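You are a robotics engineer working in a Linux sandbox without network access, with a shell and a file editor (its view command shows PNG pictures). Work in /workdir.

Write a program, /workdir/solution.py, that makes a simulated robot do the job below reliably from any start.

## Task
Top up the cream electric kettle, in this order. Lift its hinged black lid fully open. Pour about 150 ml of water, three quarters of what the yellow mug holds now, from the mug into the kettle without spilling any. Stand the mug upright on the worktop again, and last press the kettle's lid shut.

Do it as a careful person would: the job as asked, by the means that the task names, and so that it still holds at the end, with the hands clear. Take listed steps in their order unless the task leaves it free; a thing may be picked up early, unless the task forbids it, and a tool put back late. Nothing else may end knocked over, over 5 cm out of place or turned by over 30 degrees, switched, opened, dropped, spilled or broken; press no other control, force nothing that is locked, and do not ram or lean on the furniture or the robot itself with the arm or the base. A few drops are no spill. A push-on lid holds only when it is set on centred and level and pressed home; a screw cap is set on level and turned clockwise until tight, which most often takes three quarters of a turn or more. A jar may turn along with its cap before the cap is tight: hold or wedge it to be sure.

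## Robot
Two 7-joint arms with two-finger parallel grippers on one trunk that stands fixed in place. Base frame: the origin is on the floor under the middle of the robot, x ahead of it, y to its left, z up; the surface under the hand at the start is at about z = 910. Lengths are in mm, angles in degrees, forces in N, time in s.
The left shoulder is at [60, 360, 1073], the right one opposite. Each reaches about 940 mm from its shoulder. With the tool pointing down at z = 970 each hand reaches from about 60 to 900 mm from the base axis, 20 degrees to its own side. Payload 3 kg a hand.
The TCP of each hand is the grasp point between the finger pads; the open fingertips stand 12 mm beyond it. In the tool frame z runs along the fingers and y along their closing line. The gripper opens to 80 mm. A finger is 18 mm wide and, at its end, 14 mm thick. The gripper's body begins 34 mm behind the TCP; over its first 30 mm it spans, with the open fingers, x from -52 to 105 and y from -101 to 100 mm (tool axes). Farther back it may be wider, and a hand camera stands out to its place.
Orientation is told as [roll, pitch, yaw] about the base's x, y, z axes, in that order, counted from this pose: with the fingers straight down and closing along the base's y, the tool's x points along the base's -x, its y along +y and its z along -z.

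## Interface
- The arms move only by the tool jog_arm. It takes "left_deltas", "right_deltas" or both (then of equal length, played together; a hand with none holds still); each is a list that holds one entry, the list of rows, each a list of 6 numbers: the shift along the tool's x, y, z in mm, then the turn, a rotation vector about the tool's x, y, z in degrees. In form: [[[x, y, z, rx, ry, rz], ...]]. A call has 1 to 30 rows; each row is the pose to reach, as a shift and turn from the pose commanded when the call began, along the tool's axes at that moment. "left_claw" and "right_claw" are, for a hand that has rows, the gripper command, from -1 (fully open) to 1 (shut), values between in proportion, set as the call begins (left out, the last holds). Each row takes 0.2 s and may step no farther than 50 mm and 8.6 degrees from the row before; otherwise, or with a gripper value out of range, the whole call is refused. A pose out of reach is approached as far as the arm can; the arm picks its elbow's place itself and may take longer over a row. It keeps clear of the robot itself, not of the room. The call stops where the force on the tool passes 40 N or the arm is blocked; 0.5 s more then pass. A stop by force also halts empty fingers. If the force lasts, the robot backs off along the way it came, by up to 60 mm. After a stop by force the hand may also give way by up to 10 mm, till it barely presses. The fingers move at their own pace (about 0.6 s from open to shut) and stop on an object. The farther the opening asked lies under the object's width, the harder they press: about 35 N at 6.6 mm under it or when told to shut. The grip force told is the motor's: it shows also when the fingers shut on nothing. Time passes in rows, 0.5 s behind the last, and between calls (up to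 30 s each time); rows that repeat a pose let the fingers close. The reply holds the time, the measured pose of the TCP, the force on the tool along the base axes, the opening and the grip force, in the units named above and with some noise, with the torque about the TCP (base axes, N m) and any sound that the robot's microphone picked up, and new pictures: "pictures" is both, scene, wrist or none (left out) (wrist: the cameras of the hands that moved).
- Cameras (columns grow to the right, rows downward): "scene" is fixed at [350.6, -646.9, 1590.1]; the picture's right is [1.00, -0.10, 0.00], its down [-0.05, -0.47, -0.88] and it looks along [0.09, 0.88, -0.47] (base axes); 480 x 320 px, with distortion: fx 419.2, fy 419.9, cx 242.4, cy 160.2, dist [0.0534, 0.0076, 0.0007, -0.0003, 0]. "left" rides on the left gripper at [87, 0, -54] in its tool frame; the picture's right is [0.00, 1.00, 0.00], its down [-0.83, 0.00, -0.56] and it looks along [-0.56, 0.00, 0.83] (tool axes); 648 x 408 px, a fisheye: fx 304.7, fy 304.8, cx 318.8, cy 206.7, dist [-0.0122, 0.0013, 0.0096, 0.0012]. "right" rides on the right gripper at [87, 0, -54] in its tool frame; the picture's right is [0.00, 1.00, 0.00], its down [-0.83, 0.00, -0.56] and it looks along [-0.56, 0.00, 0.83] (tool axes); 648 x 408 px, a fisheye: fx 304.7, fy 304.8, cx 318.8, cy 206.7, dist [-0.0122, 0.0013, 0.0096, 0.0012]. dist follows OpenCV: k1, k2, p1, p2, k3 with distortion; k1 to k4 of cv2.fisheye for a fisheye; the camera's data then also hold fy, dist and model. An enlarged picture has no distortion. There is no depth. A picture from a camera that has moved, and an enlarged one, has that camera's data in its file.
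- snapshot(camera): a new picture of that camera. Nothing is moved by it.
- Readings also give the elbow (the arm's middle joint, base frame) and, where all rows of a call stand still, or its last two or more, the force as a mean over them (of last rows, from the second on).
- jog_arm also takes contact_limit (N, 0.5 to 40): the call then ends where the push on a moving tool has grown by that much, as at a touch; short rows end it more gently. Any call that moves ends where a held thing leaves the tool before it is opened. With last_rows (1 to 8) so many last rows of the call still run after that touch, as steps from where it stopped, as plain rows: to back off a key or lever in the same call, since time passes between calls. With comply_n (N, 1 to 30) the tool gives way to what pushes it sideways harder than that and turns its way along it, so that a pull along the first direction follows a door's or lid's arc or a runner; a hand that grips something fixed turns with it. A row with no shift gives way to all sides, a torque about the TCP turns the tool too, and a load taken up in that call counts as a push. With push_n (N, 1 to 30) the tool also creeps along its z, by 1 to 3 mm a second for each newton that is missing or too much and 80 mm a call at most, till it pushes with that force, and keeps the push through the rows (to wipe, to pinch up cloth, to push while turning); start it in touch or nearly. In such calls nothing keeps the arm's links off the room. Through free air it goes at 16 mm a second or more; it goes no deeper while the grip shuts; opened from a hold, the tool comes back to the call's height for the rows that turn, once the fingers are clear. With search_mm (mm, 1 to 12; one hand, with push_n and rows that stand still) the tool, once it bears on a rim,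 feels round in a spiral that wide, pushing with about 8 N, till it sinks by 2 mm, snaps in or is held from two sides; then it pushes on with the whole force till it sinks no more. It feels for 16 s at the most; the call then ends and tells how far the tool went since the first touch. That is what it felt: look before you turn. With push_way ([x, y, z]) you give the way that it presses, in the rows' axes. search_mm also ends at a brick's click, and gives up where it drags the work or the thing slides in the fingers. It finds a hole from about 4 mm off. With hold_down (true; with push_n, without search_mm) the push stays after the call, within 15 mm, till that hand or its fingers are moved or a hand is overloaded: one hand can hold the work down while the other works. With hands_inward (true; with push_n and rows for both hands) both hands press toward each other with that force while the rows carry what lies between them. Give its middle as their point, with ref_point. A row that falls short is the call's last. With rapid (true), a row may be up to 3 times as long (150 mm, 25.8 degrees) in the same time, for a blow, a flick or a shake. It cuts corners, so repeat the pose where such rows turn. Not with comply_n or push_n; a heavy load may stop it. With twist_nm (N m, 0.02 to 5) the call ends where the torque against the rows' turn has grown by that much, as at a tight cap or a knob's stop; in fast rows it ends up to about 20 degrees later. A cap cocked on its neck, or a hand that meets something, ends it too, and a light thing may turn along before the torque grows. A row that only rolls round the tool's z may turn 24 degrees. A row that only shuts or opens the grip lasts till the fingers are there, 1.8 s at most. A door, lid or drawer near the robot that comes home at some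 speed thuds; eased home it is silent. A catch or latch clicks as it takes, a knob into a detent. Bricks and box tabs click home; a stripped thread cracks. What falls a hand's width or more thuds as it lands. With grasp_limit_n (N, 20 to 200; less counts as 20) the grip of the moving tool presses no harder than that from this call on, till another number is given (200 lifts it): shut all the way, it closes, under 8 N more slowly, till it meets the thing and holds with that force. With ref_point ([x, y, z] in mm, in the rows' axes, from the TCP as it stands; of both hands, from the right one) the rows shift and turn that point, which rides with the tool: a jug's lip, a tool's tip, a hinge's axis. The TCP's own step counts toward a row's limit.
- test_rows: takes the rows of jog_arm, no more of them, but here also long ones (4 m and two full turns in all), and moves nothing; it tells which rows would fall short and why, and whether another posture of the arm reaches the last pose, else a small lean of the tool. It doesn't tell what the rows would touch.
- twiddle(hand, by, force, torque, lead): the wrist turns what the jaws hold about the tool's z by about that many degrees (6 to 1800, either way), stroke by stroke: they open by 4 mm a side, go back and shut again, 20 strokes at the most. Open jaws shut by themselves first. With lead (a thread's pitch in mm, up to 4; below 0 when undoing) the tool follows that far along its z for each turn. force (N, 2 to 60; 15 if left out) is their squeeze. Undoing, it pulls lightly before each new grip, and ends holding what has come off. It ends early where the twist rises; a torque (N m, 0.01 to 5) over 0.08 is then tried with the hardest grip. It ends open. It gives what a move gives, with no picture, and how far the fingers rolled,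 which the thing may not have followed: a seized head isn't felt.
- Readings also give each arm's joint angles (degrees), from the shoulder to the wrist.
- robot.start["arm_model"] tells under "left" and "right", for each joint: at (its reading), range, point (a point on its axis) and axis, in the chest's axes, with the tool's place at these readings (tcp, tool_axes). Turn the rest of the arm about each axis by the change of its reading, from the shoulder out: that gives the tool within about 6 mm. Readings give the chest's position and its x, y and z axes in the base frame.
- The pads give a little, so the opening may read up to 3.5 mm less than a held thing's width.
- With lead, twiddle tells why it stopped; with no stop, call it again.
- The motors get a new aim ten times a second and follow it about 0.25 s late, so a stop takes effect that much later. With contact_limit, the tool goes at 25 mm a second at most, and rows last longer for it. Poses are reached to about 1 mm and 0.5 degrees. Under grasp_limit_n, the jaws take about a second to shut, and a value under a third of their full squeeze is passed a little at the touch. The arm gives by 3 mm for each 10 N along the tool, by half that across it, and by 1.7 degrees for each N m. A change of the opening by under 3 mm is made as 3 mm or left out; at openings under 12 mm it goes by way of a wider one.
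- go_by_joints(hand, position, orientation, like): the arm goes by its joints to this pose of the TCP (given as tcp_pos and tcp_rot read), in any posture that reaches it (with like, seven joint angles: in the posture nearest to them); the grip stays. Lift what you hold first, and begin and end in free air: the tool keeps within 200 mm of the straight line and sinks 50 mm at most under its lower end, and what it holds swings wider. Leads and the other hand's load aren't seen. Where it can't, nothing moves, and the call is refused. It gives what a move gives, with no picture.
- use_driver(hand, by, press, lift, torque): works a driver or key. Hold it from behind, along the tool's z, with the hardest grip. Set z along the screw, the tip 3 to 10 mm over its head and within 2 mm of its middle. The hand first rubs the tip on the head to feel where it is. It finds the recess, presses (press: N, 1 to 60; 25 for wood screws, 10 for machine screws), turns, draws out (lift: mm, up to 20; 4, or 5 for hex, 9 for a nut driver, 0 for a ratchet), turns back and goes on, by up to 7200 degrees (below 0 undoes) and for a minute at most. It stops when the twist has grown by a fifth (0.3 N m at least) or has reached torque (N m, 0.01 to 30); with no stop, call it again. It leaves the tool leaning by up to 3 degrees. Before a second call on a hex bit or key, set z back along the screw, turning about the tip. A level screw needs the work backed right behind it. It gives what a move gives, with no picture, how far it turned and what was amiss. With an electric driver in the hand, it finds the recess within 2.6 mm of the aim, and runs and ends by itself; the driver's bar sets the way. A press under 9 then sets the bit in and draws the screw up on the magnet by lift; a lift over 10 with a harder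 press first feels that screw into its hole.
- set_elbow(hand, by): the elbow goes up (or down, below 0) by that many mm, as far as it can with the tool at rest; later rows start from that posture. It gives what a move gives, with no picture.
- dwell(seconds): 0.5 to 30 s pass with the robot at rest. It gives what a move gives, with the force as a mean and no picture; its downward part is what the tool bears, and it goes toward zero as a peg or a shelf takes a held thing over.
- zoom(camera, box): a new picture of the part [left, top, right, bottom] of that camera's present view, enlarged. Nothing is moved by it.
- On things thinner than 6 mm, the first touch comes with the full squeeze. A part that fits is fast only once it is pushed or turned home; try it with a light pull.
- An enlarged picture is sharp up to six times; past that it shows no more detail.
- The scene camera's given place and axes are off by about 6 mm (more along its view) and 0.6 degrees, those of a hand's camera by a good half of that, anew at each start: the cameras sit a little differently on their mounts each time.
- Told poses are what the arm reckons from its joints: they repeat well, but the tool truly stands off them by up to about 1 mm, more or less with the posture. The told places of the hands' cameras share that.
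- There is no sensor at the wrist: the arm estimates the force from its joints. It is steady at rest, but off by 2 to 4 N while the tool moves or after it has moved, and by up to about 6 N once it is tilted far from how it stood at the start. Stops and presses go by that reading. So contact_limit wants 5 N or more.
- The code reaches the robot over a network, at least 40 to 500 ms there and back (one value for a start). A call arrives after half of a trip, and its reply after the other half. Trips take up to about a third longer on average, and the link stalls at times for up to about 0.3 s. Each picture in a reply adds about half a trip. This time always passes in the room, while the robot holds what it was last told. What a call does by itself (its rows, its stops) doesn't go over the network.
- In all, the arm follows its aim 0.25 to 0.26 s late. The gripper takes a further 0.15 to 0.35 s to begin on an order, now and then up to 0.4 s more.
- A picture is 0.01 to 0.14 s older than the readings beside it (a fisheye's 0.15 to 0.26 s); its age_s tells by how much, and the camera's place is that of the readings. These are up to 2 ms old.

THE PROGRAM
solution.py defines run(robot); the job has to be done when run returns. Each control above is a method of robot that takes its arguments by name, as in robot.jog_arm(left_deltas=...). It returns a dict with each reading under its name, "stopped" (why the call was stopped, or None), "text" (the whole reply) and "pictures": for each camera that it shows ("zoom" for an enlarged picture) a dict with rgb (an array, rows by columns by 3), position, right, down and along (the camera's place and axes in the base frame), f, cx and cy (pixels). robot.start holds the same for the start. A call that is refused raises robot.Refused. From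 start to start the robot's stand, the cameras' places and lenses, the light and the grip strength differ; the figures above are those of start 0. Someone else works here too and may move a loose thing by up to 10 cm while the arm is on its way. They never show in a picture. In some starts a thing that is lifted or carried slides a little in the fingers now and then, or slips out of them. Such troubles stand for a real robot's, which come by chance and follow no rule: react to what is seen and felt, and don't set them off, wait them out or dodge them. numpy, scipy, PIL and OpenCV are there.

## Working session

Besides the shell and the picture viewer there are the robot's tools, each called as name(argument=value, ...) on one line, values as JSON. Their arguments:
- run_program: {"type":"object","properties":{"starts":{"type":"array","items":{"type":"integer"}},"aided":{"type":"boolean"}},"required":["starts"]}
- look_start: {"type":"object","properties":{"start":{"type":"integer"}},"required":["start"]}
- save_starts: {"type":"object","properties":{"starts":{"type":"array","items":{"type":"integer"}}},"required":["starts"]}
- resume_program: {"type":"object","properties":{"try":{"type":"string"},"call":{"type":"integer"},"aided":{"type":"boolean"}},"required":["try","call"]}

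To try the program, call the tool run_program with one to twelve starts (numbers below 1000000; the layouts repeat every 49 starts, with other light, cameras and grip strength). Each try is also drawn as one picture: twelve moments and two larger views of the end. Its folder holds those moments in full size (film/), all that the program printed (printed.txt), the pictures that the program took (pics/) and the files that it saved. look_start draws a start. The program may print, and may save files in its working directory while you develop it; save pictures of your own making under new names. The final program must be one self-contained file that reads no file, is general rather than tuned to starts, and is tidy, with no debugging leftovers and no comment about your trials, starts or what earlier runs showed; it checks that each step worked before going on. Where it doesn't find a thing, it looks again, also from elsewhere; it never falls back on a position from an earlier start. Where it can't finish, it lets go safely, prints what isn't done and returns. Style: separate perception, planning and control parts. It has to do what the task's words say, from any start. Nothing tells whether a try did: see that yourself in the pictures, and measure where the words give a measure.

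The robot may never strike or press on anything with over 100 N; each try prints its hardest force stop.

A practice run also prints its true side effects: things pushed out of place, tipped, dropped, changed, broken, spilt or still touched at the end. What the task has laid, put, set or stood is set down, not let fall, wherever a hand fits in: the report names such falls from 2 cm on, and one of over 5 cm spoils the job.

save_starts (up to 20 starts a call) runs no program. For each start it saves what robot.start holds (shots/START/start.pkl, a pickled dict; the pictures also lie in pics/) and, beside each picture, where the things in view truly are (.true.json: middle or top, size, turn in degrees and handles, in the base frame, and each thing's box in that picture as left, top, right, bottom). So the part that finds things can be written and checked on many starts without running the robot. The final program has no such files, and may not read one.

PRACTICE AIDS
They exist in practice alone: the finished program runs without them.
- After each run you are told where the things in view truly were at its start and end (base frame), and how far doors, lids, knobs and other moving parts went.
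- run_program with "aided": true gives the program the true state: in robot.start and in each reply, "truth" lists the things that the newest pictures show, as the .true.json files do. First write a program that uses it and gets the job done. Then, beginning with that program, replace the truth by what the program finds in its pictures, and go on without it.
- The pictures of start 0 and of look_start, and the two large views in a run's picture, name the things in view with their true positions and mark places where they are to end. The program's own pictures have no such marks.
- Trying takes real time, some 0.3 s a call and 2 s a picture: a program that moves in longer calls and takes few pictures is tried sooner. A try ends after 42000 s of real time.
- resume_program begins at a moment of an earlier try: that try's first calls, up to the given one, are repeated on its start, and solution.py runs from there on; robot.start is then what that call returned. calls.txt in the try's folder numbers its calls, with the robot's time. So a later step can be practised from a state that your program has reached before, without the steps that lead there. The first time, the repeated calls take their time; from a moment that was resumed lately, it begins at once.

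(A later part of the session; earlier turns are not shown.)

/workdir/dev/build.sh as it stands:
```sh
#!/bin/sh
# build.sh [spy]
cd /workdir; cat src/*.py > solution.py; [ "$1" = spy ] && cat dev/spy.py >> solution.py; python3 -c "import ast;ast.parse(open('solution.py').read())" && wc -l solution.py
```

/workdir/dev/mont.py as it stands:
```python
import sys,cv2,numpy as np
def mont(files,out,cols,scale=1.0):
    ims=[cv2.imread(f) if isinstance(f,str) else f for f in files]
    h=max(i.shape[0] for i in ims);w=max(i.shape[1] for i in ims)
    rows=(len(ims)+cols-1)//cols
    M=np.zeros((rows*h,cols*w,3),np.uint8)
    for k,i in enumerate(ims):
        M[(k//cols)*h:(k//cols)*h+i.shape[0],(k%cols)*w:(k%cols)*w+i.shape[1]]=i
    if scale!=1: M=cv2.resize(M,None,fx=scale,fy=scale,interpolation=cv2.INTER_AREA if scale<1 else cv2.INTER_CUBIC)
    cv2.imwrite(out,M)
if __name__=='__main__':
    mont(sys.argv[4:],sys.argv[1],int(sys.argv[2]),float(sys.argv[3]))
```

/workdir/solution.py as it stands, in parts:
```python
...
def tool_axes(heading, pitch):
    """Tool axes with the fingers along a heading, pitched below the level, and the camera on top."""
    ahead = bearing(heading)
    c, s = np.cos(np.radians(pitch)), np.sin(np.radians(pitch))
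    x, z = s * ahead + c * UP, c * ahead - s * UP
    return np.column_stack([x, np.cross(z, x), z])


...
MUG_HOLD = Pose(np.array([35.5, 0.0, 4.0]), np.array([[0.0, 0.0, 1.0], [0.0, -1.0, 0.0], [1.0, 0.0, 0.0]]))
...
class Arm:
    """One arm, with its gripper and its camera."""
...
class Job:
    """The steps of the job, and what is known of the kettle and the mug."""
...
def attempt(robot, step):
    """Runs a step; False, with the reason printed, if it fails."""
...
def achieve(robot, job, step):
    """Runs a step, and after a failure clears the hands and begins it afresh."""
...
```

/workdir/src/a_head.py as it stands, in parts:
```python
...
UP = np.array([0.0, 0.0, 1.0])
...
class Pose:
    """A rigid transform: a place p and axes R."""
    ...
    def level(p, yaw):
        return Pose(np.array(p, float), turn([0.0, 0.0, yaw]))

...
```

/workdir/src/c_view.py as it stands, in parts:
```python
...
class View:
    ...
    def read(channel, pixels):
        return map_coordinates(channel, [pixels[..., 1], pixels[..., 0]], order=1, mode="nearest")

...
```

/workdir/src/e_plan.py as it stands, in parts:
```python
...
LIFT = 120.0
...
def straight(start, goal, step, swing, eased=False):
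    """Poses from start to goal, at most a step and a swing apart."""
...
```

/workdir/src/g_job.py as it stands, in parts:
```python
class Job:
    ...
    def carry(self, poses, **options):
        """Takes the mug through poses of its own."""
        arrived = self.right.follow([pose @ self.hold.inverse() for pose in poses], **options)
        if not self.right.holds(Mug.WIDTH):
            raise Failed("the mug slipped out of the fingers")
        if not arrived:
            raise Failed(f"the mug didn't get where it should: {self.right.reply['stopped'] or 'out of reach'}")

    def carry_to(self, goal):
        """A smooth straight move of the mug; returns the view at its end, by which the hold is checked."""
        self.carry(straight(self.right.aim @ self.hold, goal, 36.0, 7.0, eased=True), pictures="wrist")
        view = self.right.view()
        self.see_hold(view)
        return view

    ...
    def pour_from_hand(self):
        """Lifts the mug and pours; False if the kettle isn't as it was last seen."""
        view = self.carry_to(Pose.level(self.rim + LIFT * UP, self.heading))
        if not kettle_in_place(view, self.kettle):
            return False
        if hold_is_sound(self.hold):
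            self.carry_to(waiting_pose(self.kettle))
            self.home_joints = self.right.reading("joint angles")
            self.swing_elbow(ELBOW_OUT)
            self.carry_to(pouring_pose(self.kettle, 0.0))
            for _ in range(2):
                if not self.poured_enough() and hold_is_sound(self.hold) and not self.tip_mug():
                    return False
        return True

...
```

View /tmp/a.png

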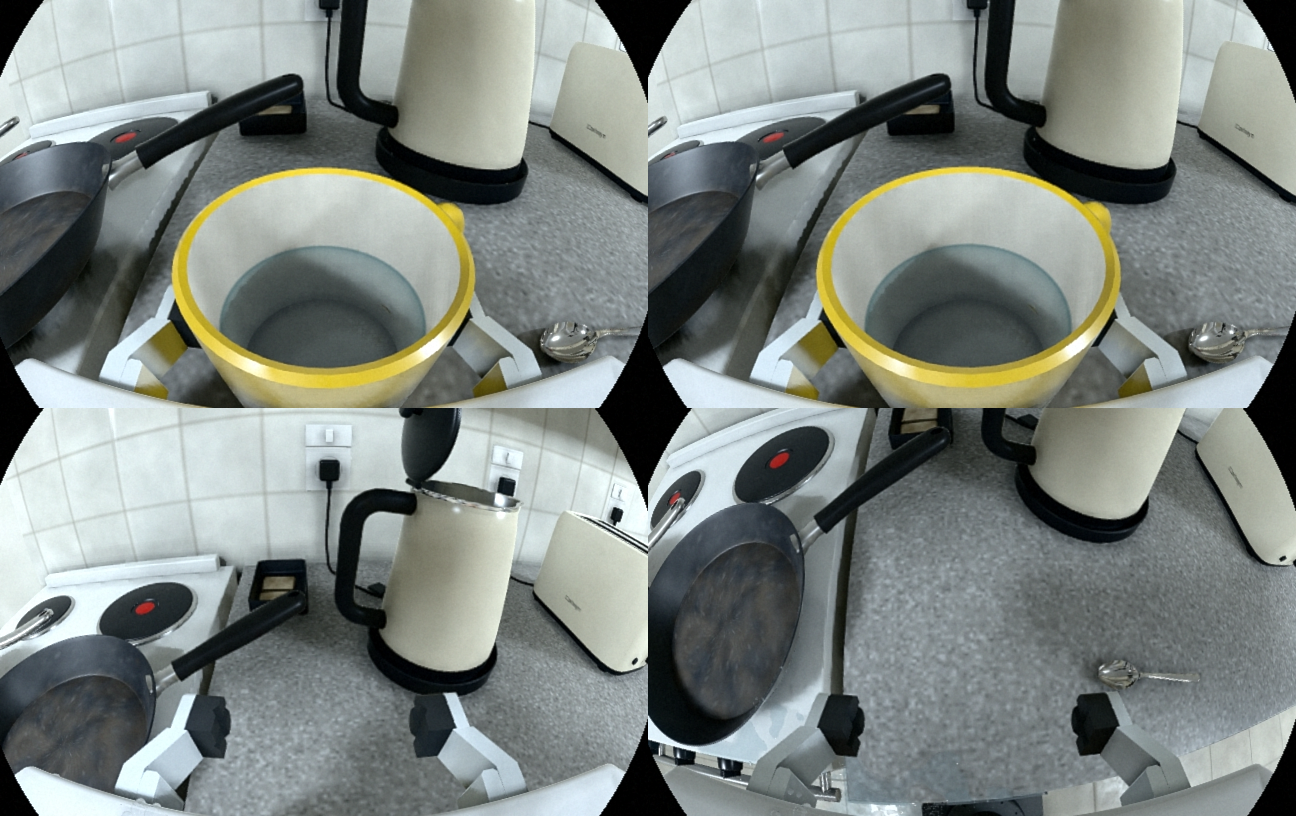

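```bash
cd /workdir; cp solution.py /tmp/sol_spy.py; cat > dev/x_lift.py <<'EOF'
import numpy as np
def run(robot):
    def show(r):
        m=[t for t in r.get('truth',[]) if t['name']=='mug']
        print(r['t'], r['right_tcp_pos'], r['right_wrist_force'], r['right_torque'], r['right_grip_width'], r['right_grip_force'], r['stopped'], {k:m[0][k] for k in ('centre','yaw','tilt') if k in m[0]} if m else None)
    show(robot.start)
    for k in range(10):
        r=robot.jog_arm(right_deltas=[[[3,0,0,0,0,0],[9,0,0,0,0,0],[12,0,0,0,0,0]]], pictures='wrist')
        show(r)
        if r['stopped']: break
EOF
cp dev/x_lift.py solution.py
```

```text
(no output)
```

resume_program(try="013_start27", call=31, aided=true)

```text
start 27: the program ran to its end; ended at 83 s after 7 calls; force stops 0; side effects: none; picture: runs/014_start27/film.png
truly, at the start (base frame, mm): kettle lid middle [669.0, -135.0, 1125.0], turned to -0.0 degrees (shut 0.0, open 82.0); mug middle [449.0, 14.0, 956.0], turned -60.0 degrees; kettle middle [670.0, -107.0, 1024.0], turned 90.0 degrees; cooker side unit worktop top [638.0, -1250.0, 910.0], turned -90.0 degrees
truly, at the end (base frame, mm): kettle lid middle [670.0, -85.0, 1182.0], turned to 81.7 degrees (shut 0.0, open 82.0); mug middle [452.0, 26.0, 956.0], turned -46.0 degrees; kettle middle [670.0, -107.0, 1024.0], turned 91.0 degrees; teaspoon middle [420.0, -160.0, 917.0], turned 80.0 degrees; frying pan middle [552.0, 231.0, 963.0], turned -60.0 degrees; cooker oven dial middle [340.0, 245.0, 857.0], turned to 0.0 degrees (shut 0.0, open 260.0); kettle base middle [670.0, -138.0, 921.0], turned 90.0 degrees; kettle switch middle [767.0, -82.0, 948.0], turned to 0.0 degrees (shut 0.0, open 14.0); tea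 bag middle [793.0, 75.0, 918.0], turned -88.0 degrees; cooker front right knob middle [340.0, 349.0, 857.0], turned to 180.0 degrees (shut 180.0, open 0.0); tea bag dish middle [830.0, 70.0, 925.0], turned -90.0 degrees; tea bag middle [845.0, 74.0, 918.0], turned -93.0 degrees; saucepan lid middle [508.0, 583.0, 1035.0], turned -60.0 degrees
truly, parts that move: kettle lid turns from 0 (shut) to 82 (open) degrees: -0 at the start, -0 to 81.7 on the way, 81.7 at the end; kettle switch turns from 0 (shut) to 14 (open) degrees: 0 at the start, 0 to 0 on the way, 0 at the end; kettle base socket switch turns from -10 (shut) to 10 (open) degrees: 10 at the start, 10 to 10 on the way, 10 at the end; toaster lever slides from 0 (shut) to 76 (open) mm: -0 at the start, -0 to -0 on the way, -0 at the end; toaster socket switch turns from -10 (shut) to 10 (open) degrees: 10 at the start, 10 to 10 on the way, 10 at the end; cooker oven dial turns from 0 (shut) to 260 (open) degrees: 0 at the start, 0 to 0 on the way, 0 at the end; cooker front right knob turns from 180 (shut) to 0 (open) degrees: 180 at the start, 180 to 180 on the way, 180 at the end; cooker back right knob turns from 180 (shut) to 0 (open) degrees: 180 at the start, 180 to 180 on the way, 180 at the end
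73.3 [436.8, 30.9, 966.7] [-0.2, -0.3, 0.3] [-0.52, -0.12, 0.62] 77.9 23.0 None {'centre': [451.0, 14.0, 956.0], 'yaw': -61.0, 'tilt': 0}
74.6 [437.7, 30.4, 979.1] [0.1, 0.0, -6.3] [-0.39, -0.28, 0.36] 77.9 23.3 None {'centre': [452.0, 14.0, 968.0], 'yaw': -61.0, 'tilt': 0}
75.9 [437.1, 30.8, 990.7] [0.3, 0.4, -5.7] [-0.3, -0.2, 0.34] 77.9 23.2 None {'centre': [451.0, 14.0, 980.0], 'yaw': -61.0, 'tilt': 0}
77.3 [437.1, 30.9, 1003.0] [0.1, 0.5, -6.1] [-0.18, -0.49, 0.35] 77.9 23.5 None {'centre': [451.0, 14.0, 992.0], 'yaw': -61.0, 'tilt': 0}
78.6 [437.2, 30.6, 1015.0] [-0.2, 0.9, -5.7] [-0.39, -0.27, 0.25] 77.9 22.7 None {'centre': [451.0, 14.0, 1004.0], 'yaw': -61.0, 'tilt': 0}
80.0 [437.2, 30.7, 1026.7] [0.5, 0.6, -5.4] [-0.24, -0.32, 0.29] 77.9 23.1 None {'centre': [451.0, 14.0, 1016.0], 'yaw': -61.0, 'tilt': 0}
81.3 [437.1, 31.1, 1039.2] [0.4, 0.4, -6.0] [-0.37, -0.24, 0.34] 77.9 23.3 None {'centre': [451.0, 15.0, 1028.0], 'yaw': -61.0, 'tilt': 0}
83.2 [437.4, 30.9, 1050.8] [0.1, 0.7, -1.6] [-0.35, -0.31, 0.48] 28.9 0.1 stopped in row 3 (right hand): the held thing left the tool; the commanded pose is now the measured one {'centre': [452.0, 26.0, 956.0], 'yaw': -46.0, 'tilt': 0}
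```

```bash
cd /workdir; python3 - <<'EOF'
import re
p='src/g_job.py'; s=open(p).read()
s=s.replace('''    def carry_to(self, goal):
        """A smooth straight move of the mug; returns the view at its end, by which the hold is checked."""
        self.carry(straight(self.right.aim @ self.hold, goal, 36.0, 7.0, eased=True), pictures="wrist")
''','''    def carry_to(self, goal, step=36.0):
        """A smooth straight move of the mug; returns the view at its end, by which the hold is checked."""
        self.carry(straight(self.right.aim @ self.hold, goal, step, 7.0, eased=True), pictures="wrist")
''')
s=s.replace('''        """Lifts the mug and pours; False if the kettle isn't as it was last seen."""
        view = self.carry_to(Pose.level(self.rim + LIFT * UP, self.heading))
''','''        """Lifts the full mug gently and pours; False if the kettle isn't as it was last seen."""
        view = self.carry_to(Pose.level(self.rim + LIFT * UP, self.heading), step=6.5)
''')
open(p,'w').write(s)
EOF
dev/build.sh spy
```

```text
1073 solution.py
```

run_program(starts=[27], aided=true)

```text
start 27: the program ran to its end; ended at 152 s after 65 calls; force stops 0; side effects: none; picture: runs/015_start27/film.png
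truly, at the start (base frame, mm): kettle lid middle [669.0, -135.0, 1125.0], turned to -0.0 degrees (shut 0.0, open 82.0); mug middle [449.0, 14.0, 956.0], turned -60.0 degrees; kettle middle [670.0, -107.0, 1024.0], turned 90.0 degrees; cooker side unit worktop top [638.0, -1250.0, 910.0], turned -90.0 degrees
truly, at the end (base frame, mm): kettle lid middle [669.0, -134.0, 1125.0], turned to -0.0 degrees (shut 0.0, open 82.0); mug middle [451.0, 14.0, 956.0], turned -55.0 degrees; kettle middle [670.0, -106.0, 1024.0], turned 90.0 degrees; kettle base middle [670.0, -138.0, 921.0], turned 90.0 degrees; teaspoon middle [420.0, -160.0, 917.0], turned 80.0 degrees; kettle switch middle [767.0, -82.0, 948.0], turned to 0.0 degrees (shut 0.0, open 14.0); kettle base socket switch middle [941.0, -20.0, 1163.0], turned to 10.0 degrees (shut -10.0, open 10.0); kettle base plug middle [944.0, -20.0, 1100.0], turned -90.0 degrees; toaster lever middle [651.0, -500.0, 1036.0], slid to -0.0 (shut 0.0, open 76.0); saucepan lid middle [508.0, 583.0, 1035.0], turned -60.0 degrees
truly, parts that move: kettle lid turns from 0 (shut) to 82 (open) degrees: -0 at the start, -0 to 81.9 on the way, -0 at the end; kettle switch turns from 0 (shut) to 14 (open) degrees: 0 at the start, 0 to 0 on the way, 0 at the end; kettle base socket switch turns from -10 (shut) to 10 (open) degrees: 10 at the start, 10 to 10 on the way, 10 at the end; toaster lever slides from 0 (shut) to 76 (open) mm: -0 at the start, -0 to -0 on the way, -0 at the end; toaster socket switch turns from -10 (shut) to 10 (open) degrees: 10 at the start, 10 to 10 on the way, 10 at the end; cooker oven dial turns from 0 (shut) to 260 (open) degrees: 0 at the start, 0 to 0 on the way, 0 at the end; cooker front right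 knob turns from 180 (shut) to 0 (open) degrees: 180 at the start, 180 to 180 on the way, 180 at the end; cooker back right knob turns from 180 (shut) to 0 (open) degrees: 180 at the start, 180 to 180 on the way, 180 at the end
Done: about 147 ml of the mug's 201 ml poured, and the lid latched.
WALL 691
```

```bash
cd /workdir; sed -n '/^#29 /,/^#46 /p' runs/015_start27/log.txt | cut -c1-330
```

```text
#29 t=71.0 [16] right p=[436.6, 30.3, 967.2] r=[54.8, 90.0, -129.1] F=[-0.2, 0.6, -0.9] w=80.2 g=0.2 q=[56, 15, 10, 139, -110, 83, -25] {'contact_limit': 8.0, 'pictures': 'wrist'} 
      TRUE mug {'centre': [451.0, 14.0, 956.0], 'yaw': -60.0, 'tilt': 0}
      > measure_held_mug  Pose([ 441.    29.2 1003.6], [ 0.1  0.  -4. ]) 0.08s
#30 t=73.2 [5] right p=[436.9, 29.9, 967.2] r=[68.2, 90.0, -115.8] F=[1.0, 0.0, -0.9] w=77.5 g=23.0 q=[55, 15, 10, 139, -110, 83, -25] {'right_claw': 1.0} 
      TRUE mug {'centre': [451.0, 13.0, 956.0], 'yaw': -60.0, 'tilt': 0}
#31 t=74.1 [1] right p=[436.9, 29.9, 967.2] r=[67.9, 90.0, -116.2] F=[1.0, 0.1, -0.9] w=77.5 g=22.9 q=[55, 15, 10, 139, -110, 83, -25] {'pictures': 'wrist'} 
      > measure_held_mug  Pose([ 441.4   29.2 1003.4], [ 0.2  0.1 -4. ]) 0.08s
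      > water_volume  201.5 0.02s
#32 t=80.8 [29] right p=[437.1, 29.8, 1087.0] r=[35.4, 89.9, -148.6] F=[-0.5, 0.1, -5.4] w=77.5 g=23.1 q=[54, -2, 11, 141, -106, 76, -39] {'pictures': 'wrist'} 
      TRUE mug {'centre': [452.0, 14.0, 1076.0], 'yaw': -60.0, 'tilt': 0}
      > measure_held_mug  Pose([ 441.6   29.2 1123.2], [ 0.2  0.1 -4. ]) 0.08s
      > kettle_in_place  True 0.00s
#33 t=83.7 [9] right p=[466.4, -108.7, 1225.8] r=[150.8, 89.8, -28.5] F=[0.7, 0.3, -5.1] w=77.5 g=22.9 q=[48, -35, -5, 152, -118, 51, -54] {'pictures': 'wrist'} 
      TRUE mug {'centre': [482.0, -124.0, 1215.0], 'yaw': -56.0, 'tilt': 0}
      > measure_held_mug  Pose([ 470.9 -108.9 1262.1], [ 0.2 -0.2  0.7]) 0.08s
#34 t=85.5 [go_by_joints] right p=[466.0, -108.7, 1225.7] r=[129.3, 89.7, -50.0] F=[-0.2, 0.6, -6.4] w=77.5 g=23.1 q=[78, -41, -30, 154, -123, 66, -63]  
      TRUE mug {'centre': [482.0, -124.0, 1215.0], 'yaw': -55.0, 'tilt': 0}
#35 t=87.1 [go_by_joints] right p=[465.7, -108.7, 1225.1] r=[159.8, 90.0, -19.6] F=[0.7, 0.3, -5.3] w=77.5 g=22.5 q=[103, -57, -48, 156, -132, 84, -74]  
      TRUE mug {'centre': [481.0, -124.0, 1214.0], 'yaw': -56.0, 'tilt': 0}
#36 t=89.2 [7] right p=[607.1, -172.0, 1190.3] r=[95.5, 89.5, -83.8] F=[0.5, -0.2, -5.1] w=77.5 g=23.0 q=[102, -54, -69, 143, -150, 66, -72] {'pictures': 'wrist'} 
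      TRUE mug {'centre': [623.0, -187.0, 1179.0], 'yaw': -56.0, 'tilt': 0}
      > measure_held_mug  Pose([ 611.6 -171.9 1226.6], [-0.2 -0.   0.7]) 0.08s
#37 t=92.0 [10] right p=[650.0, -170.0, 1189.2] r=[30.4, 59.9, -119.8] F=[1.3, 1.1, -6.6] w=77.5 g=22.8 q=[101, -39, -81, 123, -106, 13, -127] {'pictures': 'wrist'} 
      TRUE mug {'centre': [668.0, -181.0, 1177.0], 'yaw': -27.0, 'tilt': 30}
      > lid_in_place  True 0.00s
      > measure_held_mug  Pose([ 662.8 -152.6 1218.6], [-21.3  21.4  29.1]) 0.07s
      > tilt_leaving  77.3 0.00s
#38 t=98.1 [26] right p=[649.7, -169.7, 1189.1] r=[30.3, 59.9, -120.0] F=[0.4, 0.9, -4.6] w=76.8 g=20.6 q=[100, -35, -82, 123, -106, 10, -124]  
      TRUE mug {'centre': [672.0, -177.0, 1175.0], 'yaw': -22.0, 'tilt': 25}
#39 t=100.7 [10] right p=[607.0, -173.0, 1190.3] r=[108.5, 89.7, -70.9] F=[0.8, -0.2, -4.4] w=76.8 g=20.6 q=[100, -51, -68, 143, -149, 64, -69]  
      TRUE mug {'centre': [629.0, -187.0, 1180.0], 'yaw': -51.0, 'tilt': 5}
#40 t=101.6 [1] right p=[606.8, -172.6, 1190.3] r=[103.8, 89.7, -75.5] F=[0.2, 0.5, -4.0] w=76.8 g=20.5 q=[100, -51, -68, 143, -149, 64, -69] {'pictures': 'wrist'} 
      TRUE mug {'centre': [629.0, -186.0, 1180.0], 'yaw': -51.0, 'tilt': 5}
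      > measure_held_mug  Pose([ 611.9 -173.2 1226.5], [ 1.  -5.1  0.7]) 0.07s
      > water_volume  54.3 0.02s
#41 t=103.8 [7] right p=[462.5, -108.1, 1226.5] r=[14.1, 84.7, -165.4] F=[0.4, 0.6, -4.5] w=76.8 g=21.3 q=[99, -55, -44, 154, -123, 80, -77] {'pictures': 'wrist'} 
      TRUE mug {'centre': [483.0, -122.0, 1215.0], 'yaw': -51.0, 'tilt': 0}
      > measure_held_mug  Pose([ 470.8 -107.8 1262. ], [0.  0.2 0.5]) 0.08s
#42 t=105.7 [go_by_joints] right p=[462.6, -108.6, 1225.7] r=[12.9, 84.6, -166.6] F=[0.4, 0.8, -3.7] w=76.8 g=20.6 q=[71, -40, -23, 152, -115, 59, -66]  
      TRUE mug {'centre': [482.0, -123.0, 1210.0], 'yaw': -51.0, 'tilt': 4}
#43 t=107.3 [go_by_joints] right p=[462.4, -108.4, 1225.0] r=[14.8, 84.7, -164.9] F=[0.0, 0.6, -3.8] w=76.8 g=20.9 q=[46, -36, -4, 151, -111, 46, -61]  
      TRUE mug {'centre': [482.0, -123.0, 1209.0], 'yaw': -51.0, 'tilt': 4}
#44 t=109.7 [9] right p=[432.5, 30.0, 1089.0] r=[12.0, 84.8, -171.4] F=[0.7, -0.5, -4.2] w=77.1 g=21.3 q=[52, -4, 12, 141, -103, 70, -43] {'pictures': 'wrist'} 
      TRUE mug {'centre': [450.0, 14.0, 1068.0], 'yaw': -55.0, 'tilt': 6}
      > measure_held_mug  Pose([ 444.    29.5 1116.8], [-0.3  6.4 -3.4]) 0.08s
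#45 t=111.5 [5] right p=[432.3, 30.3, 995.6] r=[163.5, 89.0, -20.2] F=[0.1, 0.3, -3.4] w=77.1 g=21.2 q=[53, 11, 13, 140, -110, 84, -28] {'pictures': 'wrist'} 
      TRUE mug {'centre': [452.0, 14.0, 977.0], 'yaw': -55.0, 'tilt': 0}
      > measure_held_mug  Pose([ 440.9   29.6 1024.4], [ 0.3  0.2 -3.7]) 0.07s
#46 t=113.4 [5] right p=[431.7, 29.9, 974.6] r=[161.1, 88.8, -22.7] F=[0.8, -0.5, -0.2] w=77.1 g=21.7 q=[53, 15, 13, 140, -110, 85, -26] {'contact_limit': 7.0} 
```

```bash
cd /workdir; tail -3 runs/014_start27/calls.txt; grep -n "measure_kettle" runs/013_start27/log.txt | head -4; cat > dev/x_recover.py <<'EOF'


def _real_run(robot):
    job = Job.__new__(Job)
    job.left, job.right = Arm(robot, "left"), Arm(robot, "right")
    job.right.aim = Pose(job.right.aim.p, tool_axes(-4.0, 0.0))
    job.right.mounts = [np.array([88.1, -0.1, -56.5, -0.2])]
    job.kettle = Pose.level([670.0, -138.0, 1122.0], 0.7); job.kettle_place = job.kettle.p
    job.rim, job.heading, job.hold, job.home_joints = np.array([441.5, 30.4, 1003.3]), -4.0, MUG_HOLD, None
    job.fill = job.water = 201.5
    attempt(robot, job.clear_right_hand); attempt(robot, job.clear_left_hand)
    print(achieve(robot, job, job.pour), achieve(robot, job, job.shut_lid), job.water)
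EOF
dev/build.sh spy; cat dev/x_recover.py >> solution.py
```

```text
36 80.0 s jog_arm
37 81.3 s jog_arm
38 83.2 s jog_arm
11:      > measure_kettle  Pose([ 670.9 -137.4 1122. ], [0.  0.  1.4]) 0.42s
15:      > measure_kettle  Pose([ 670.4 -137.8 1122. ], [0.  0.  0.8]) 0.39s
34:      > measure_kettle  Pose([ 672.1 -137.8 1122. ], [0.  0.  1.1]) 0.39s
1073 solution.py
```

resume_program(try="014_start27", call=38, aided=true)

```text
start 27: the program ran to its end; ended at 182 s after 43 calls; force stops 0; side effects: none; picture: runs/016_start27/film.png
truly, at the start (base frame, mm): kettle lid middle [669.0, -135.0, 1125.0], turned to -0.0 degrees (shut 0.0, open 82.0); mug middle [449.0, 14.0, 956.0], turned -60.0 degrees; kettle middle [670.0, -107.0, 1024.0], turned 90.0 degrees; cooker side unit worktop top [638.0, -1250.0, 910.0], turned -90.0 degrees
truly, at the end (base frame, mm): kettle lid middle [670.0, -134.0, 1125.0], turned to -0.0 degrees (shut 0.0, open 82.0); mug middle [452.0, 26.0, 956.0], turned -46.0 degrees; kettle middle [670.0, -106.0, 1024.0], turned 91.0 degrees; kettle base middle [670.0, -138.0, 921.0], turned 90.0 degrees; teaspoon middle [420.0, -160.0, 917.0], turned 80.0 degrees; kettle switch middle [766.0, -81.0, 948.0], turned to 0.0 degrees (shut 0.0, open 14.0); kettle base socket switch middle [941.0, -20.0, 1163.0], turned to 10.0 degrees (shut -10.0, open 10.0); kettle base plug middle [944.0, -20.0, 1100.0], turned -90.0 degrees; toaster lever middle [651.0, -500.0, 1036.0], slid to -0.0 (shut 0.0, open 76.0); saucepan lid middle [508.0, 583.0, 1035.0], turned -60.0 degrees
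truly, parts that move: kettle lid turns from 0 (shut) to 82 (open) degrees: -0 at the start, -0 to 81.8 on the way, -0 at the end; cooker oven dial turns from 0 (shut) to 260 (open) degrees: 0 at the start, 0 to 0 on the way, 0 at the end; kettle switch turns from 0 (shut) to 14 (open) degrees: 0 at the start, 0 to 0 on the way, 0 at the end; cooker front right knob turns from 180 (shut) to 0 (open) degrees: 180 at the start, 180 to 180 on the way, 180 at the end; cooker back right knob turns from 180 (shut) to 0 (open) degrees: 180 at the start, 180 to 180 on the way, 180 at the end; kettle base socket switch turns from -10 (shut) to 10 (open) degrees: 10 at the start, 10 to 10 on the way, 10 at the end; toaster lever slides from 0 (shut) to 76 (open) mm: -0 at the start, -0 to -0 on the way, -0 at the end; toaster cancel button slides from 0 (shut) to 2 (open) mm: -0 at the start, -0 to -0 on the way, -0 at the end
True True 52.432109014069574
WALL 1097
```

```bash
cd /workdir; wc -l src/*.py solution.py; grep -n "step=6.5" src/g_job.py; cut -c1-260 runs/016_start27/log.txt | head -70; ls runs | tail -4
```

```text
  115 src/a_head.py
   69 src/b_model.py
  121 src/c_view.py
  160 src/d_find.py
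  128 src/e_plan.py
   89 src/f_arm.py
  298 src/g_job.py
   30 src/z_run.py
 1085 solution.py
 2095 total
235:        view = self.carry_to(Pose.level(self.rim + LIFT * UP, self.heading), step=6.5)
      TRUE kettle lid {'centre': [670.0, -85.0, 1182.0], 'now': 81.7}
      TRUE mug {'centre': [452.0, 26.0, 956.0], 'yaw': -46.0, 'tilt': 0}
      TRUE kettle {'centre': [670.0, -107.0, 1024.0], 'yaw': 91.0, 'tilt': 0}
#1 t=85.7 [5] right p=[437.8, 31.2, 1051.2] r=[-127.3, 90.0, 48.9] F=[-0.6, -0.1, -0.7] w=80.2 g=0.1 q=[55, 3, 10, 141, -108, 78, -34] {'right_claw': -1.0} 
#2 t=89.4 [15] right p=[367.8, 36.0, 1070.4] r=[-120.5, 90.0, 55.8] F=[1.2, 0.8, -0.5] w=80.2 g=0.0 q=[59, -3, 16, 145, -99, 82, -37] {'contact_limit': 15.0} 
#3 t=91.9 [9] right p=[514.3, -80.1, 1236.4] r=[0.1, 49.9, 176.2] F=[0.3, 1.0, -0.6] w=80.2 g=0.1 q=[55, -24, -14, 131, -57, 46, -104]  
#4 t=94.2 [8] right p=[395.7, 32.9, 1082.6] r=[-0.4, 55.2, 176.0] F=[0.2, 0.1, 0.4] w=80.2 g=0.0 q=[57, -12, 3, 140, -72, 50, -67] {'right_claw': -1.0} 
#5 t=95.1 [1] right p=[396.1, 32.9, 1082.9] r=[-0.4, 55.1, 176.1] F=[0.5, 0.6, -0.3] w=80.2 g=0.1 q=[57, -12, 3, 140, -72, 50, -67] {'pictures': 'wrist'} 
      > camera_mount  [ 88.3  -0.2 -56.8  -0.2] 0.17s
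      > find_mug  [ 440.    40.  1002.5] 0.21s
      > measure_mug  [ 440.1   39.1 1002.5] 0.02s
      > handle_azimuth  -48.0 0.00s
#6 t=97.7 [7] right p=[362.5, 25.6, 987.6] r=[66.8, 89.7, -103.2] F=[0.8, 0.6, -1.8] w=80.2 g=0.0 q=[59, 3, 13, 152, -116, 79, -23]  
#7 t=98.5 [1] right p=[362.6, 25.4, 987.0] r=[61.9, 89.6, -108.2] F=[0.6, 2.0, -1.1] w=80.2 g=0.0 q=[59, 3, 13, 152, -116, 79, -23] {'pictures': 'wrist'} 
      > find_mug  [ 440.    40.  1002.5] 0.22s
      > measure_mug  [ 441.4   39.5 1002.5] 0.03s
#8 t=102.8 [16] right p=[435.4, 38.9, 967.5] r=[-71.8, 90.0, 118.1] F=[-0.9, 0.7, -0.2] w=80.2 g=0.0 q=[54, 12, 8, 144, -126, 77, -20] {'contact_limit': 8.0, 'pictures': 'wrist'} 
      TRUE mug {'centre': [453.0, 26.0, 956.0], 'yaw': -47.0, 'tilt': 0}
      > measure_held_mug  Pose([ 440.1   38.8 1002.9], [ 0.2  0.1 10. ]) 0.08s
#9 t=105.0 [5] right p=[435.9, 38.9, 968.0] r=[-87.8, 89.9, 102.1] F=[1.1, 1.6, -0.6] w=77.9 g=23.2 q=[54, 12, 8, 144, -126, 77, -20] {'right_claw': 1.0} 
      TRUE mug {'centre': [454.0, 26.0, 956.0], 'yaw': -47.0, 'tilt': 0}
#10 t=105.9 [1] right p=[435.9, 38.9, 968.0] r=[-87.7, 89.9, 102.1] F=[1.1, 1.6, -0.6] w=77.9 g=23.2 q=[54, 12, 8, 144, -126, 77, -20] {'pictures': 'wrist'} 
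      > measure_held_mug  Pose([ 440.5   39.7 1003.6], [0.1 0.1 9.8]) 0.08s
      > water_volume  200.5 0.02s
#11 t=112.6 [29] right p=[436.0, 38.1, 1086.9] r=[-156.6, 89.7, 33.3] F=[-0.2, 0.5, -6.0] w=77.9 g=23.2 q=[52, -6, 8, 145, -122, 65, -33] {'pictures': 'wrist'} 
      TRUE mug {'centre': [454.0, 25.0, 1075.0], 'yaw': -47.0, 'tilt': 0}
      > measure_held_mug  Pose([ 440.4   38.7 1122.6], [ 0.1 -0.2  9.9]) 0.07s
      > kettle_in_place  True 0.00s
#12 t=115.2 [9] right p=[464.8, -111.6, 1225.1] r=[-152.8, 89.7, 28.0] F=[0.1, 2.0, -5.3] w=77.9 g=22.9 q=[47, -35, -5, 152, -119, 50, -53] {'pictures': 'wrist'} 
      TRUE mug {'centre': [481.0, -127.0, 1214.0], 'yaw': -56.0, 'tilt': 0}
      > measure_held_mug  Pose([ 469.3 -111.6 1260.8], [ 0.  -0.2  0.8]) 0.07s
#13 t=117.1 [go_by_joints] right p=[465.1, -110.1, 1226.7] r=[168.5, 89.8, -10.8] F=[-0.9, 1.4, -5.7] w=77.9 g=22.6 q=[78, -42, -29, 154, -123, 66, -63]  
      TRUE mug {'centre': [481.0, -125.0, 1215.0], 'yaw': -56.0, 'tilt': 0}
#14 t=118.7 [go_by_joints] right p=[465.3, -110.2, 1227.0] r=[-149.3, 89.6, 31.3] F=[0.1, -0.9, -5.2] w=77.9 g=22.8 q=[102, -57, -47, 156, -132, 84, -74]  
      TRUE mug {'centre': [481.0, -126.0, 1215.0], 'yaw': -56.0, 'tilt': 0}
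#15 t=120.7 [7] right p=[605.8, -173.2, 1189.5] r=[34.3, 89.9, -145.1] F=[-0.1, 1.2, -4.6] w=77.9 g=23.0 q=[102, -55, -69, 143, -150, 66, -72] {'pictures': 'wrist'} 
      TRUE mug {'centre': [621.0, -189.0, 1178.0], 'yaw': -56.0, 'tilt': 0}
      > measure_held_mug  Pose([ 610.4 -173.2 1225.1], [-0.2  0.2  0.6]) 0.08s
#16 t=123.7 [10] right p=[648.5, -170.5, 1188.2] r=[30.0, 60.0, -120.2] F=[-0.2, 0.7, -4.4] w=77.9 g=23.1 q=[101, -40, -81, 124, -106, 14, -127] {'pictures': 'wrist'} 
      TRUE mug {'centre': [666.0, -182.0, 1175.0], 'yaw': -27.0, 'tilt': 30}
      > lid_in_place  True 0.00s
      > measure_held_mug  Pose([ 661.3 -153.2 1217. ], [-21.5  21.4  29.2]) 0.07s
      > tilt_leaving  77.3 0.00s
#17 t=129.7 [26] right p=[648.3, -170.3, 1188.8] r=[29.4, 59.5, -120.6] F=[1.1, 0.8, -3.7] w=77.9 g=23.4 q=[100, -35, -82, 123, -103, 10, -127]  
      TRUE kettle lid {'centre': [670.0, -85.0, 1182.0], 'now': 81.8}
      TRUE mug {'centre': [666.0, -182.0, 1176.0], 'yaw': -27.0, 'tilt': 30}
#18 t=132.4 [10] right p=[605.9, -173.9, 1190.0] r=[33.5, 89.7, -145.5] F=[1.0, 1.1, -4.6] w=77.9 g=22.2 q=[100, -51, -68, 143, -149, 64, -70]  
      TRUE mug {'centre': [622.0, -189.0, 1178.0], 'yaw': -55.0, 'tilt': 1}
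#19 t=133.2 [1] right p=[605.6, -172.7, 1190.3] r=[31.8, 89.7, -147.2] F=[0.2, 1.4, -3.7] w=77.9 g=22.6 q=[100, -51, -68, 143, -149, 64, -69] {'pictures': 'wrist'} 
      TRUE mug {'centre': [621.0, -188.0, 1179.0], 'yaw': -55.0, 'tilt': 1}
      > measure_held_mug  Pose([ 610.1 -172.7 1225.9], [-0.1 -0.4  1. ]) 0.06s
      > water_volume  52.4 0.01s
#20 t=135.4 [7] right p=[464.9, -109.8, 1226.0] r=[28.0, 89.6, -151.4] F=[-0.4, 1.3, -3.6] w=77.9 g=23.5 q=[99, -54, -45, 156, -129, 81, -73] {'pictures': 'wrist'} 
      TRUE mug {'centre': [481.0, -125.0, 1214.0], 'yaw': -56.0, 'tilt': 0}
      > measure_held_mug  Pose([ 469.5 -109.7 1261.6], [-0.1 -0.3  0.6]) 0.06s
#21 t=137.3 [go_by_joints] right p=[465.0, -110.8, 1226.7] r=[25.9, 89.4, -153.5] F=[-0.1, 0.9, -4.7] w=77.9 g=23.0 q=[70, -39, -23, 153, -120, 62, -61]  
      TRUE mug {'centre': [481.0, -126.0, 1215.0], 'yaw': -56.0, 'tilt': 0}
#22 t=138.9 [go_by_joints] right p=[465.5, -110.8, 1226.8] r=[24.3, 89.6, -155.2] F=[1.2, -0.1, -3.2] w=77.9 g=23.4 q=[45, -35, -3, 152, -117, 49, -54]  
#23 t=141.5 [10] right p=[434.8, 38.9, 1087.9] r=[13.8, 89.0, -156.1] F=[0.1, 0.3, -3.5] w=77.9 g=23.4 q=[52, -7, 8, 145, -121, 63, -34] {'pictures': 'wrist'} 
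      TRUE mug {'centre': [453.0, 27.0, 1076.0], 'yaw': -46.0, 'tilt': 0}
      > measure_held_mug  Pose([ 439.7   39.7 1123.4], [-0.2  0.3 10.1]) 0.05s
#24 t=143.3 [5] right p=[434.2, 38.6, 987.5] r=[13.0, 89.0, -157.0] F=[0.3, 0.3, -4.9] w=77.9 g=22.4 q=[52, 8, 10, 145, -125, 73, -23] {'pictures': 'wrist'} 
      TRUE mug {'centre': [452.0, 26.0, 976.0], 'yaw': -46.0, 'tilt': 0}
      > measure_held_mug  Pose([ 439.1   39.6 1023. ], [-0.2  0.3 10. ]) 0.05s
#25 t=145.5 [5] right p=[434.0, 38.9, 968.2] r=[4.8, 89.1, -165.1] F=[-1.0, 1.2, -4.2] w=77.9 g=23.0 q=[52, 11, 10, 144, -126, 76, -21] {'contact_limit': 7.0} STOP stopped in row 5 (right hand): the force on the tool changed by as much as was asked; the comman
       ["stopped in row 5 (right hand): the force on the tool changed by as much as was asked; the commanded pose now lies on the row's line, as far along as the tool got"]
      TRUE mug {'centre': [452.0, 26.0, 956.0], 'yaw': -46.0, 'tilt': 0}
#26 t=147.2 [5] right p=[434.1, 39.0, 968.2] r=[5.1, 89.1, -164.8] F=[-0.3, 1.4, -0.5] w=80.2 g=0.0 q=[52, 11, 10, 144, -126, 76, -21] {'right_claw': -1.0} 
#27 t=148.6 [4] right p=[404.7, 33.4, 968.6] r=[4.3, 89.1, -165.6] F=[1.0, 1.1, -1.1] w=80.2 g=0.0 q=[54, 9, 12, 148, -122, 77, -21]  
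#28 t=150.1 [4] right p=[359.9, 24.8, 988.8] r=[5.0, 89.1, -164.8] F=[0.7, 1.4, 0.0] w=80.2 g=0.1 q=[56, 2, 16, 153, -116, 78, -23]  
013_start31
014_start27
015_start27
016_start27
```

View /workdir/runs/016_start27/film.png

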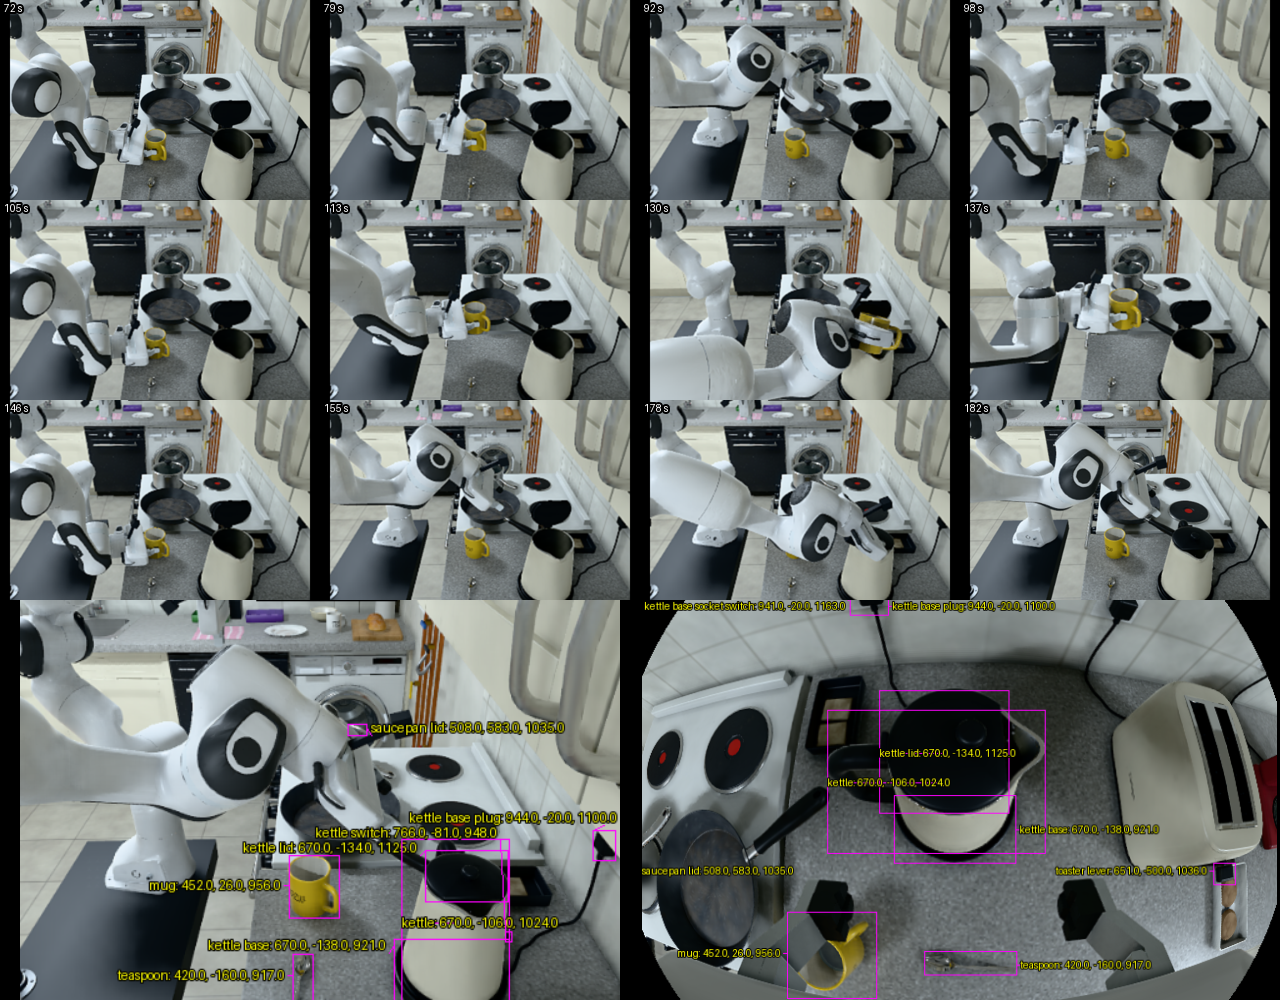

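```bash
cd /workdir; cat dev/lib.py; grep -n -B3 "water_volume" runs/013_start29/log.txt | cut -c1-230; ls runs/013_start29/pics | tr '\n' ' '; for r in runs/013_*; do echo $r $(grep water_volume $r/log.txt | awk '{print $3}'); done
```

```text
import json,glob,pickle,os,sys
_src=''.join(open(f).read() for f in sorted(glob.glob('/workdir/src/*.py')))
exec(compile(_src,'sol','exec'))
def pic(png):
    p=json.load(open(png[:-4]+'.json'));p['rgb']=cv2.imread(png)[:,:,::-1].copy();return p
def told(p,r): return Pose(np.array(p,float),Rotation.from_euler('xyz',r,degrees=True).as_matrix()@TOOL_DOWN)
def tool_of(s,h):
    return told(s[h+'_tcp_pos'],s[h+'_tcp_rot'])
def start(n): return pickle.load(open(f'/workdir/shots/{n}/start.pkl','rb'))
def tool_from_pic(p,start_,h='right'):
    """tool pose of a fisheye picture, from the told mount of that start"""
    c0=View(start_['pictures'][h]);t0=tool_of(start_,h);M=t0.inverse()@Pose(c0.origin,c0.axes.T)
    v=View(p);return Pose(v.origin,v.axes.T)@M.inverse()
def draw(rgb,view,segs,col=(0,0,255),scale=1,img=None):
    im=cv2.resize(rgb[:,:,::-1].copy(),None,fx=scale,fy=scale,interpolation=cv2.INTER_CUBIC) if img is None else img
    px,n=edge_normals(view,segs)
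    for p,q in zip(px,n):
        a=(p+.5)*scale-.5;cv2.line(im,tuple(int(x*16) for x in a),tuple(int(x*16) for x in a+q*3),col,1,cv2.LINE_AA,4)
    return im
def ortho(p,view,c,z,half,res):
    xs=np.arange(half,-half-1e-6,-res);X,Y=np.meshgrid(xs,xs,indexing='ij');P=np.stack([X+c[0],Y+c[1],np.full_like(X,z)],-1)
    uv=view.project(P).astype(np.float32);return cv2.remap(p['rgb'][:,:,::-1].copy(),uv[...,0],uv[...,1],cv2.INTER_CUBIC)
from mont import mont
import re
OFF=np.array([[0,0],[100,-50],[0,-50],[50,-100],[50,-50.]])
def logged(run,h='right'):
    out=[]
    for l in open(f'/workdir/runs/{run}/printed.txt'):
        m=re.search(h+r' p=(\[.*?\]) r=(\[.*?\]).*w=([\d.]+)',l)
        if m: out.append((told(eval(m[1]),eval(m[2])),float(m[3])))
    return out
def shot(run,name,h='right'):
    p=pic(f'/workdir/runs/{run}/pics/{name}.png');L=logged(run,h)
    t,w=min(L,key=lambda a:np.linalg.norm(a[0]([87,0,-54])-p['position'])+100*np.linalg.norm(a[0].R[:,1]-p['right']))
    return p,t,w
def views(run,n):
    """calibrated right-hand views of a spied run, with tool poses and call numbers"""
    s=start(n);m=camera_mount(s['pictures']['right'],tool_of(s,'right'),80)
    T=[(int(k[1]),told(eval(k[2]),eval(k[3]))) for k in re.finditer(r"#(\d+) .* right p=(\[.*?\]) r=(\[.*?\]).*'pictures'",open(f'/workdir/runs/{run}/log.txt').read())]
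    fs=sorted(glob.glob(f'/workdir/runs/{run}/pics/*_right.png'))[1:]
    out={}
    for f,(c,t) in zip(fs,T):
        p=pic(f);out[c]=(p,t,View(p,t(m[:3]),m[3]))
    return out
48-#30 t=81.3 [5] right p=[486.9, 81.1, 967.4] r=[-161.8, 89.8, 14.1] F=[-0.3, 2.7, -0.3] w=77.7 g=27.1 q=[64, 23, -2, 126, -110, 78, -28] {'right_claw': 1.0} 
49-#31 t=82.4 [1] right p=[486.9, 81.1, 967.4] r=[-161.8, 89.8, 14.1] F=[-0.5, 2.7, -0.2] w=77.7 g=27.0 q=[64, 23, -2, 126, -110, 78, -28] {'pictures': 'wrist'} 
50-      > measure_held_mug  Pose([ 491.7   80.5 1003.3], [ 0.3  0.5 -4.1]) 0.08s
51:      > water_volume  None 0.02s
--
66-#39 t=107.6 [10] right p=[653.5, -122.6, 1196.6] r=[74.1, 88.6, -104.6] F=[0.3, 3.0, -2.0] w=77.1 g=25.4 q=[112, -37, -77, 130, -145, 59, -63]  
67-#40 t=108.7 [1] right p=[653.3, -122.3, 1196.4] r=[77.9, 88.6, -100.8] F=[-0.6, 3.0, -2.1] w=77.1 g=25.1 q=[112, -37, -77, 130, -145, 59, -63] {'pictures': 'wrist'} 
68-      > measure_held_mug  Pose([ 660.7 -122.1 1223.9], [ 0.3 -4.9  1.3]) 0.07s
69:      > water_volume  69.0 0.01s
--
75-#43 t=121.5 [10] right p=[651.3, -122.9, 1199.7] r=[16.1, 84.6, -162.8] F=[0.5, 1.6, -2.9] w=77.1 g=25.0 q=[108, -31, -74, 128, -136, 52, -64]  
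76-#44 t=122.6 [1] right p=[651.5, -123.0, 1199.5] r=[16.1, 84.5, -162.8] F=[0.6, 1.5, -3.0] w=77.1 g=25.2 q=[108, -31, -74, 128, -136, 52, -64] {'pictures': 'wrist'} 
77-      > measure_held_mug  Pose([ 661.3 -122.7 1226.2], [0.1 0.2 1. ]) 0.05s
78:      > water_volume  49.7 0.01s
000_left.json 000_left.png 000_right.json 000_right.png 000_scene.json 000_scene.png 008_right.json 008_right.png 011_right.json 011_right.png 034_right.json 034_right.png 037_right.json 037_right.png 039_right.json 039_right.png 041_right.json 041_right.png 044_right.json 044_right.png 045_right.json 045_right.png 046_right.json 046_right.png 050_right.json 050_right.png 052_right.json 052_right.png 056_right.json 056_right.png 057_right.json 057_right.png 062_right.json 062_right.png 063_right.json 063_right.png 067_right.json 067_right.png 069_right.json 069_right.png 077_right.json 077_right.png 081_right.json 081_right.png 094_right.json 094_right.png runs/013_start20 None 52.4
runs/013_start21 199.5 49.7
runs/013_start22 200.5 50.6
runs/013_start23 199.5 50.6
runs/013_start24 200.5 50.6
runs/013_start25 199.5 51.5
runs/013_start26 198.5 52.4
runs/013_start27 201.5
runs/013_start28 200.5 49.7
runs/013_start29 None 69.0 49.7
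runs/013_start30 199.5 49.7
runs/013_start31 200.5 53.3
```

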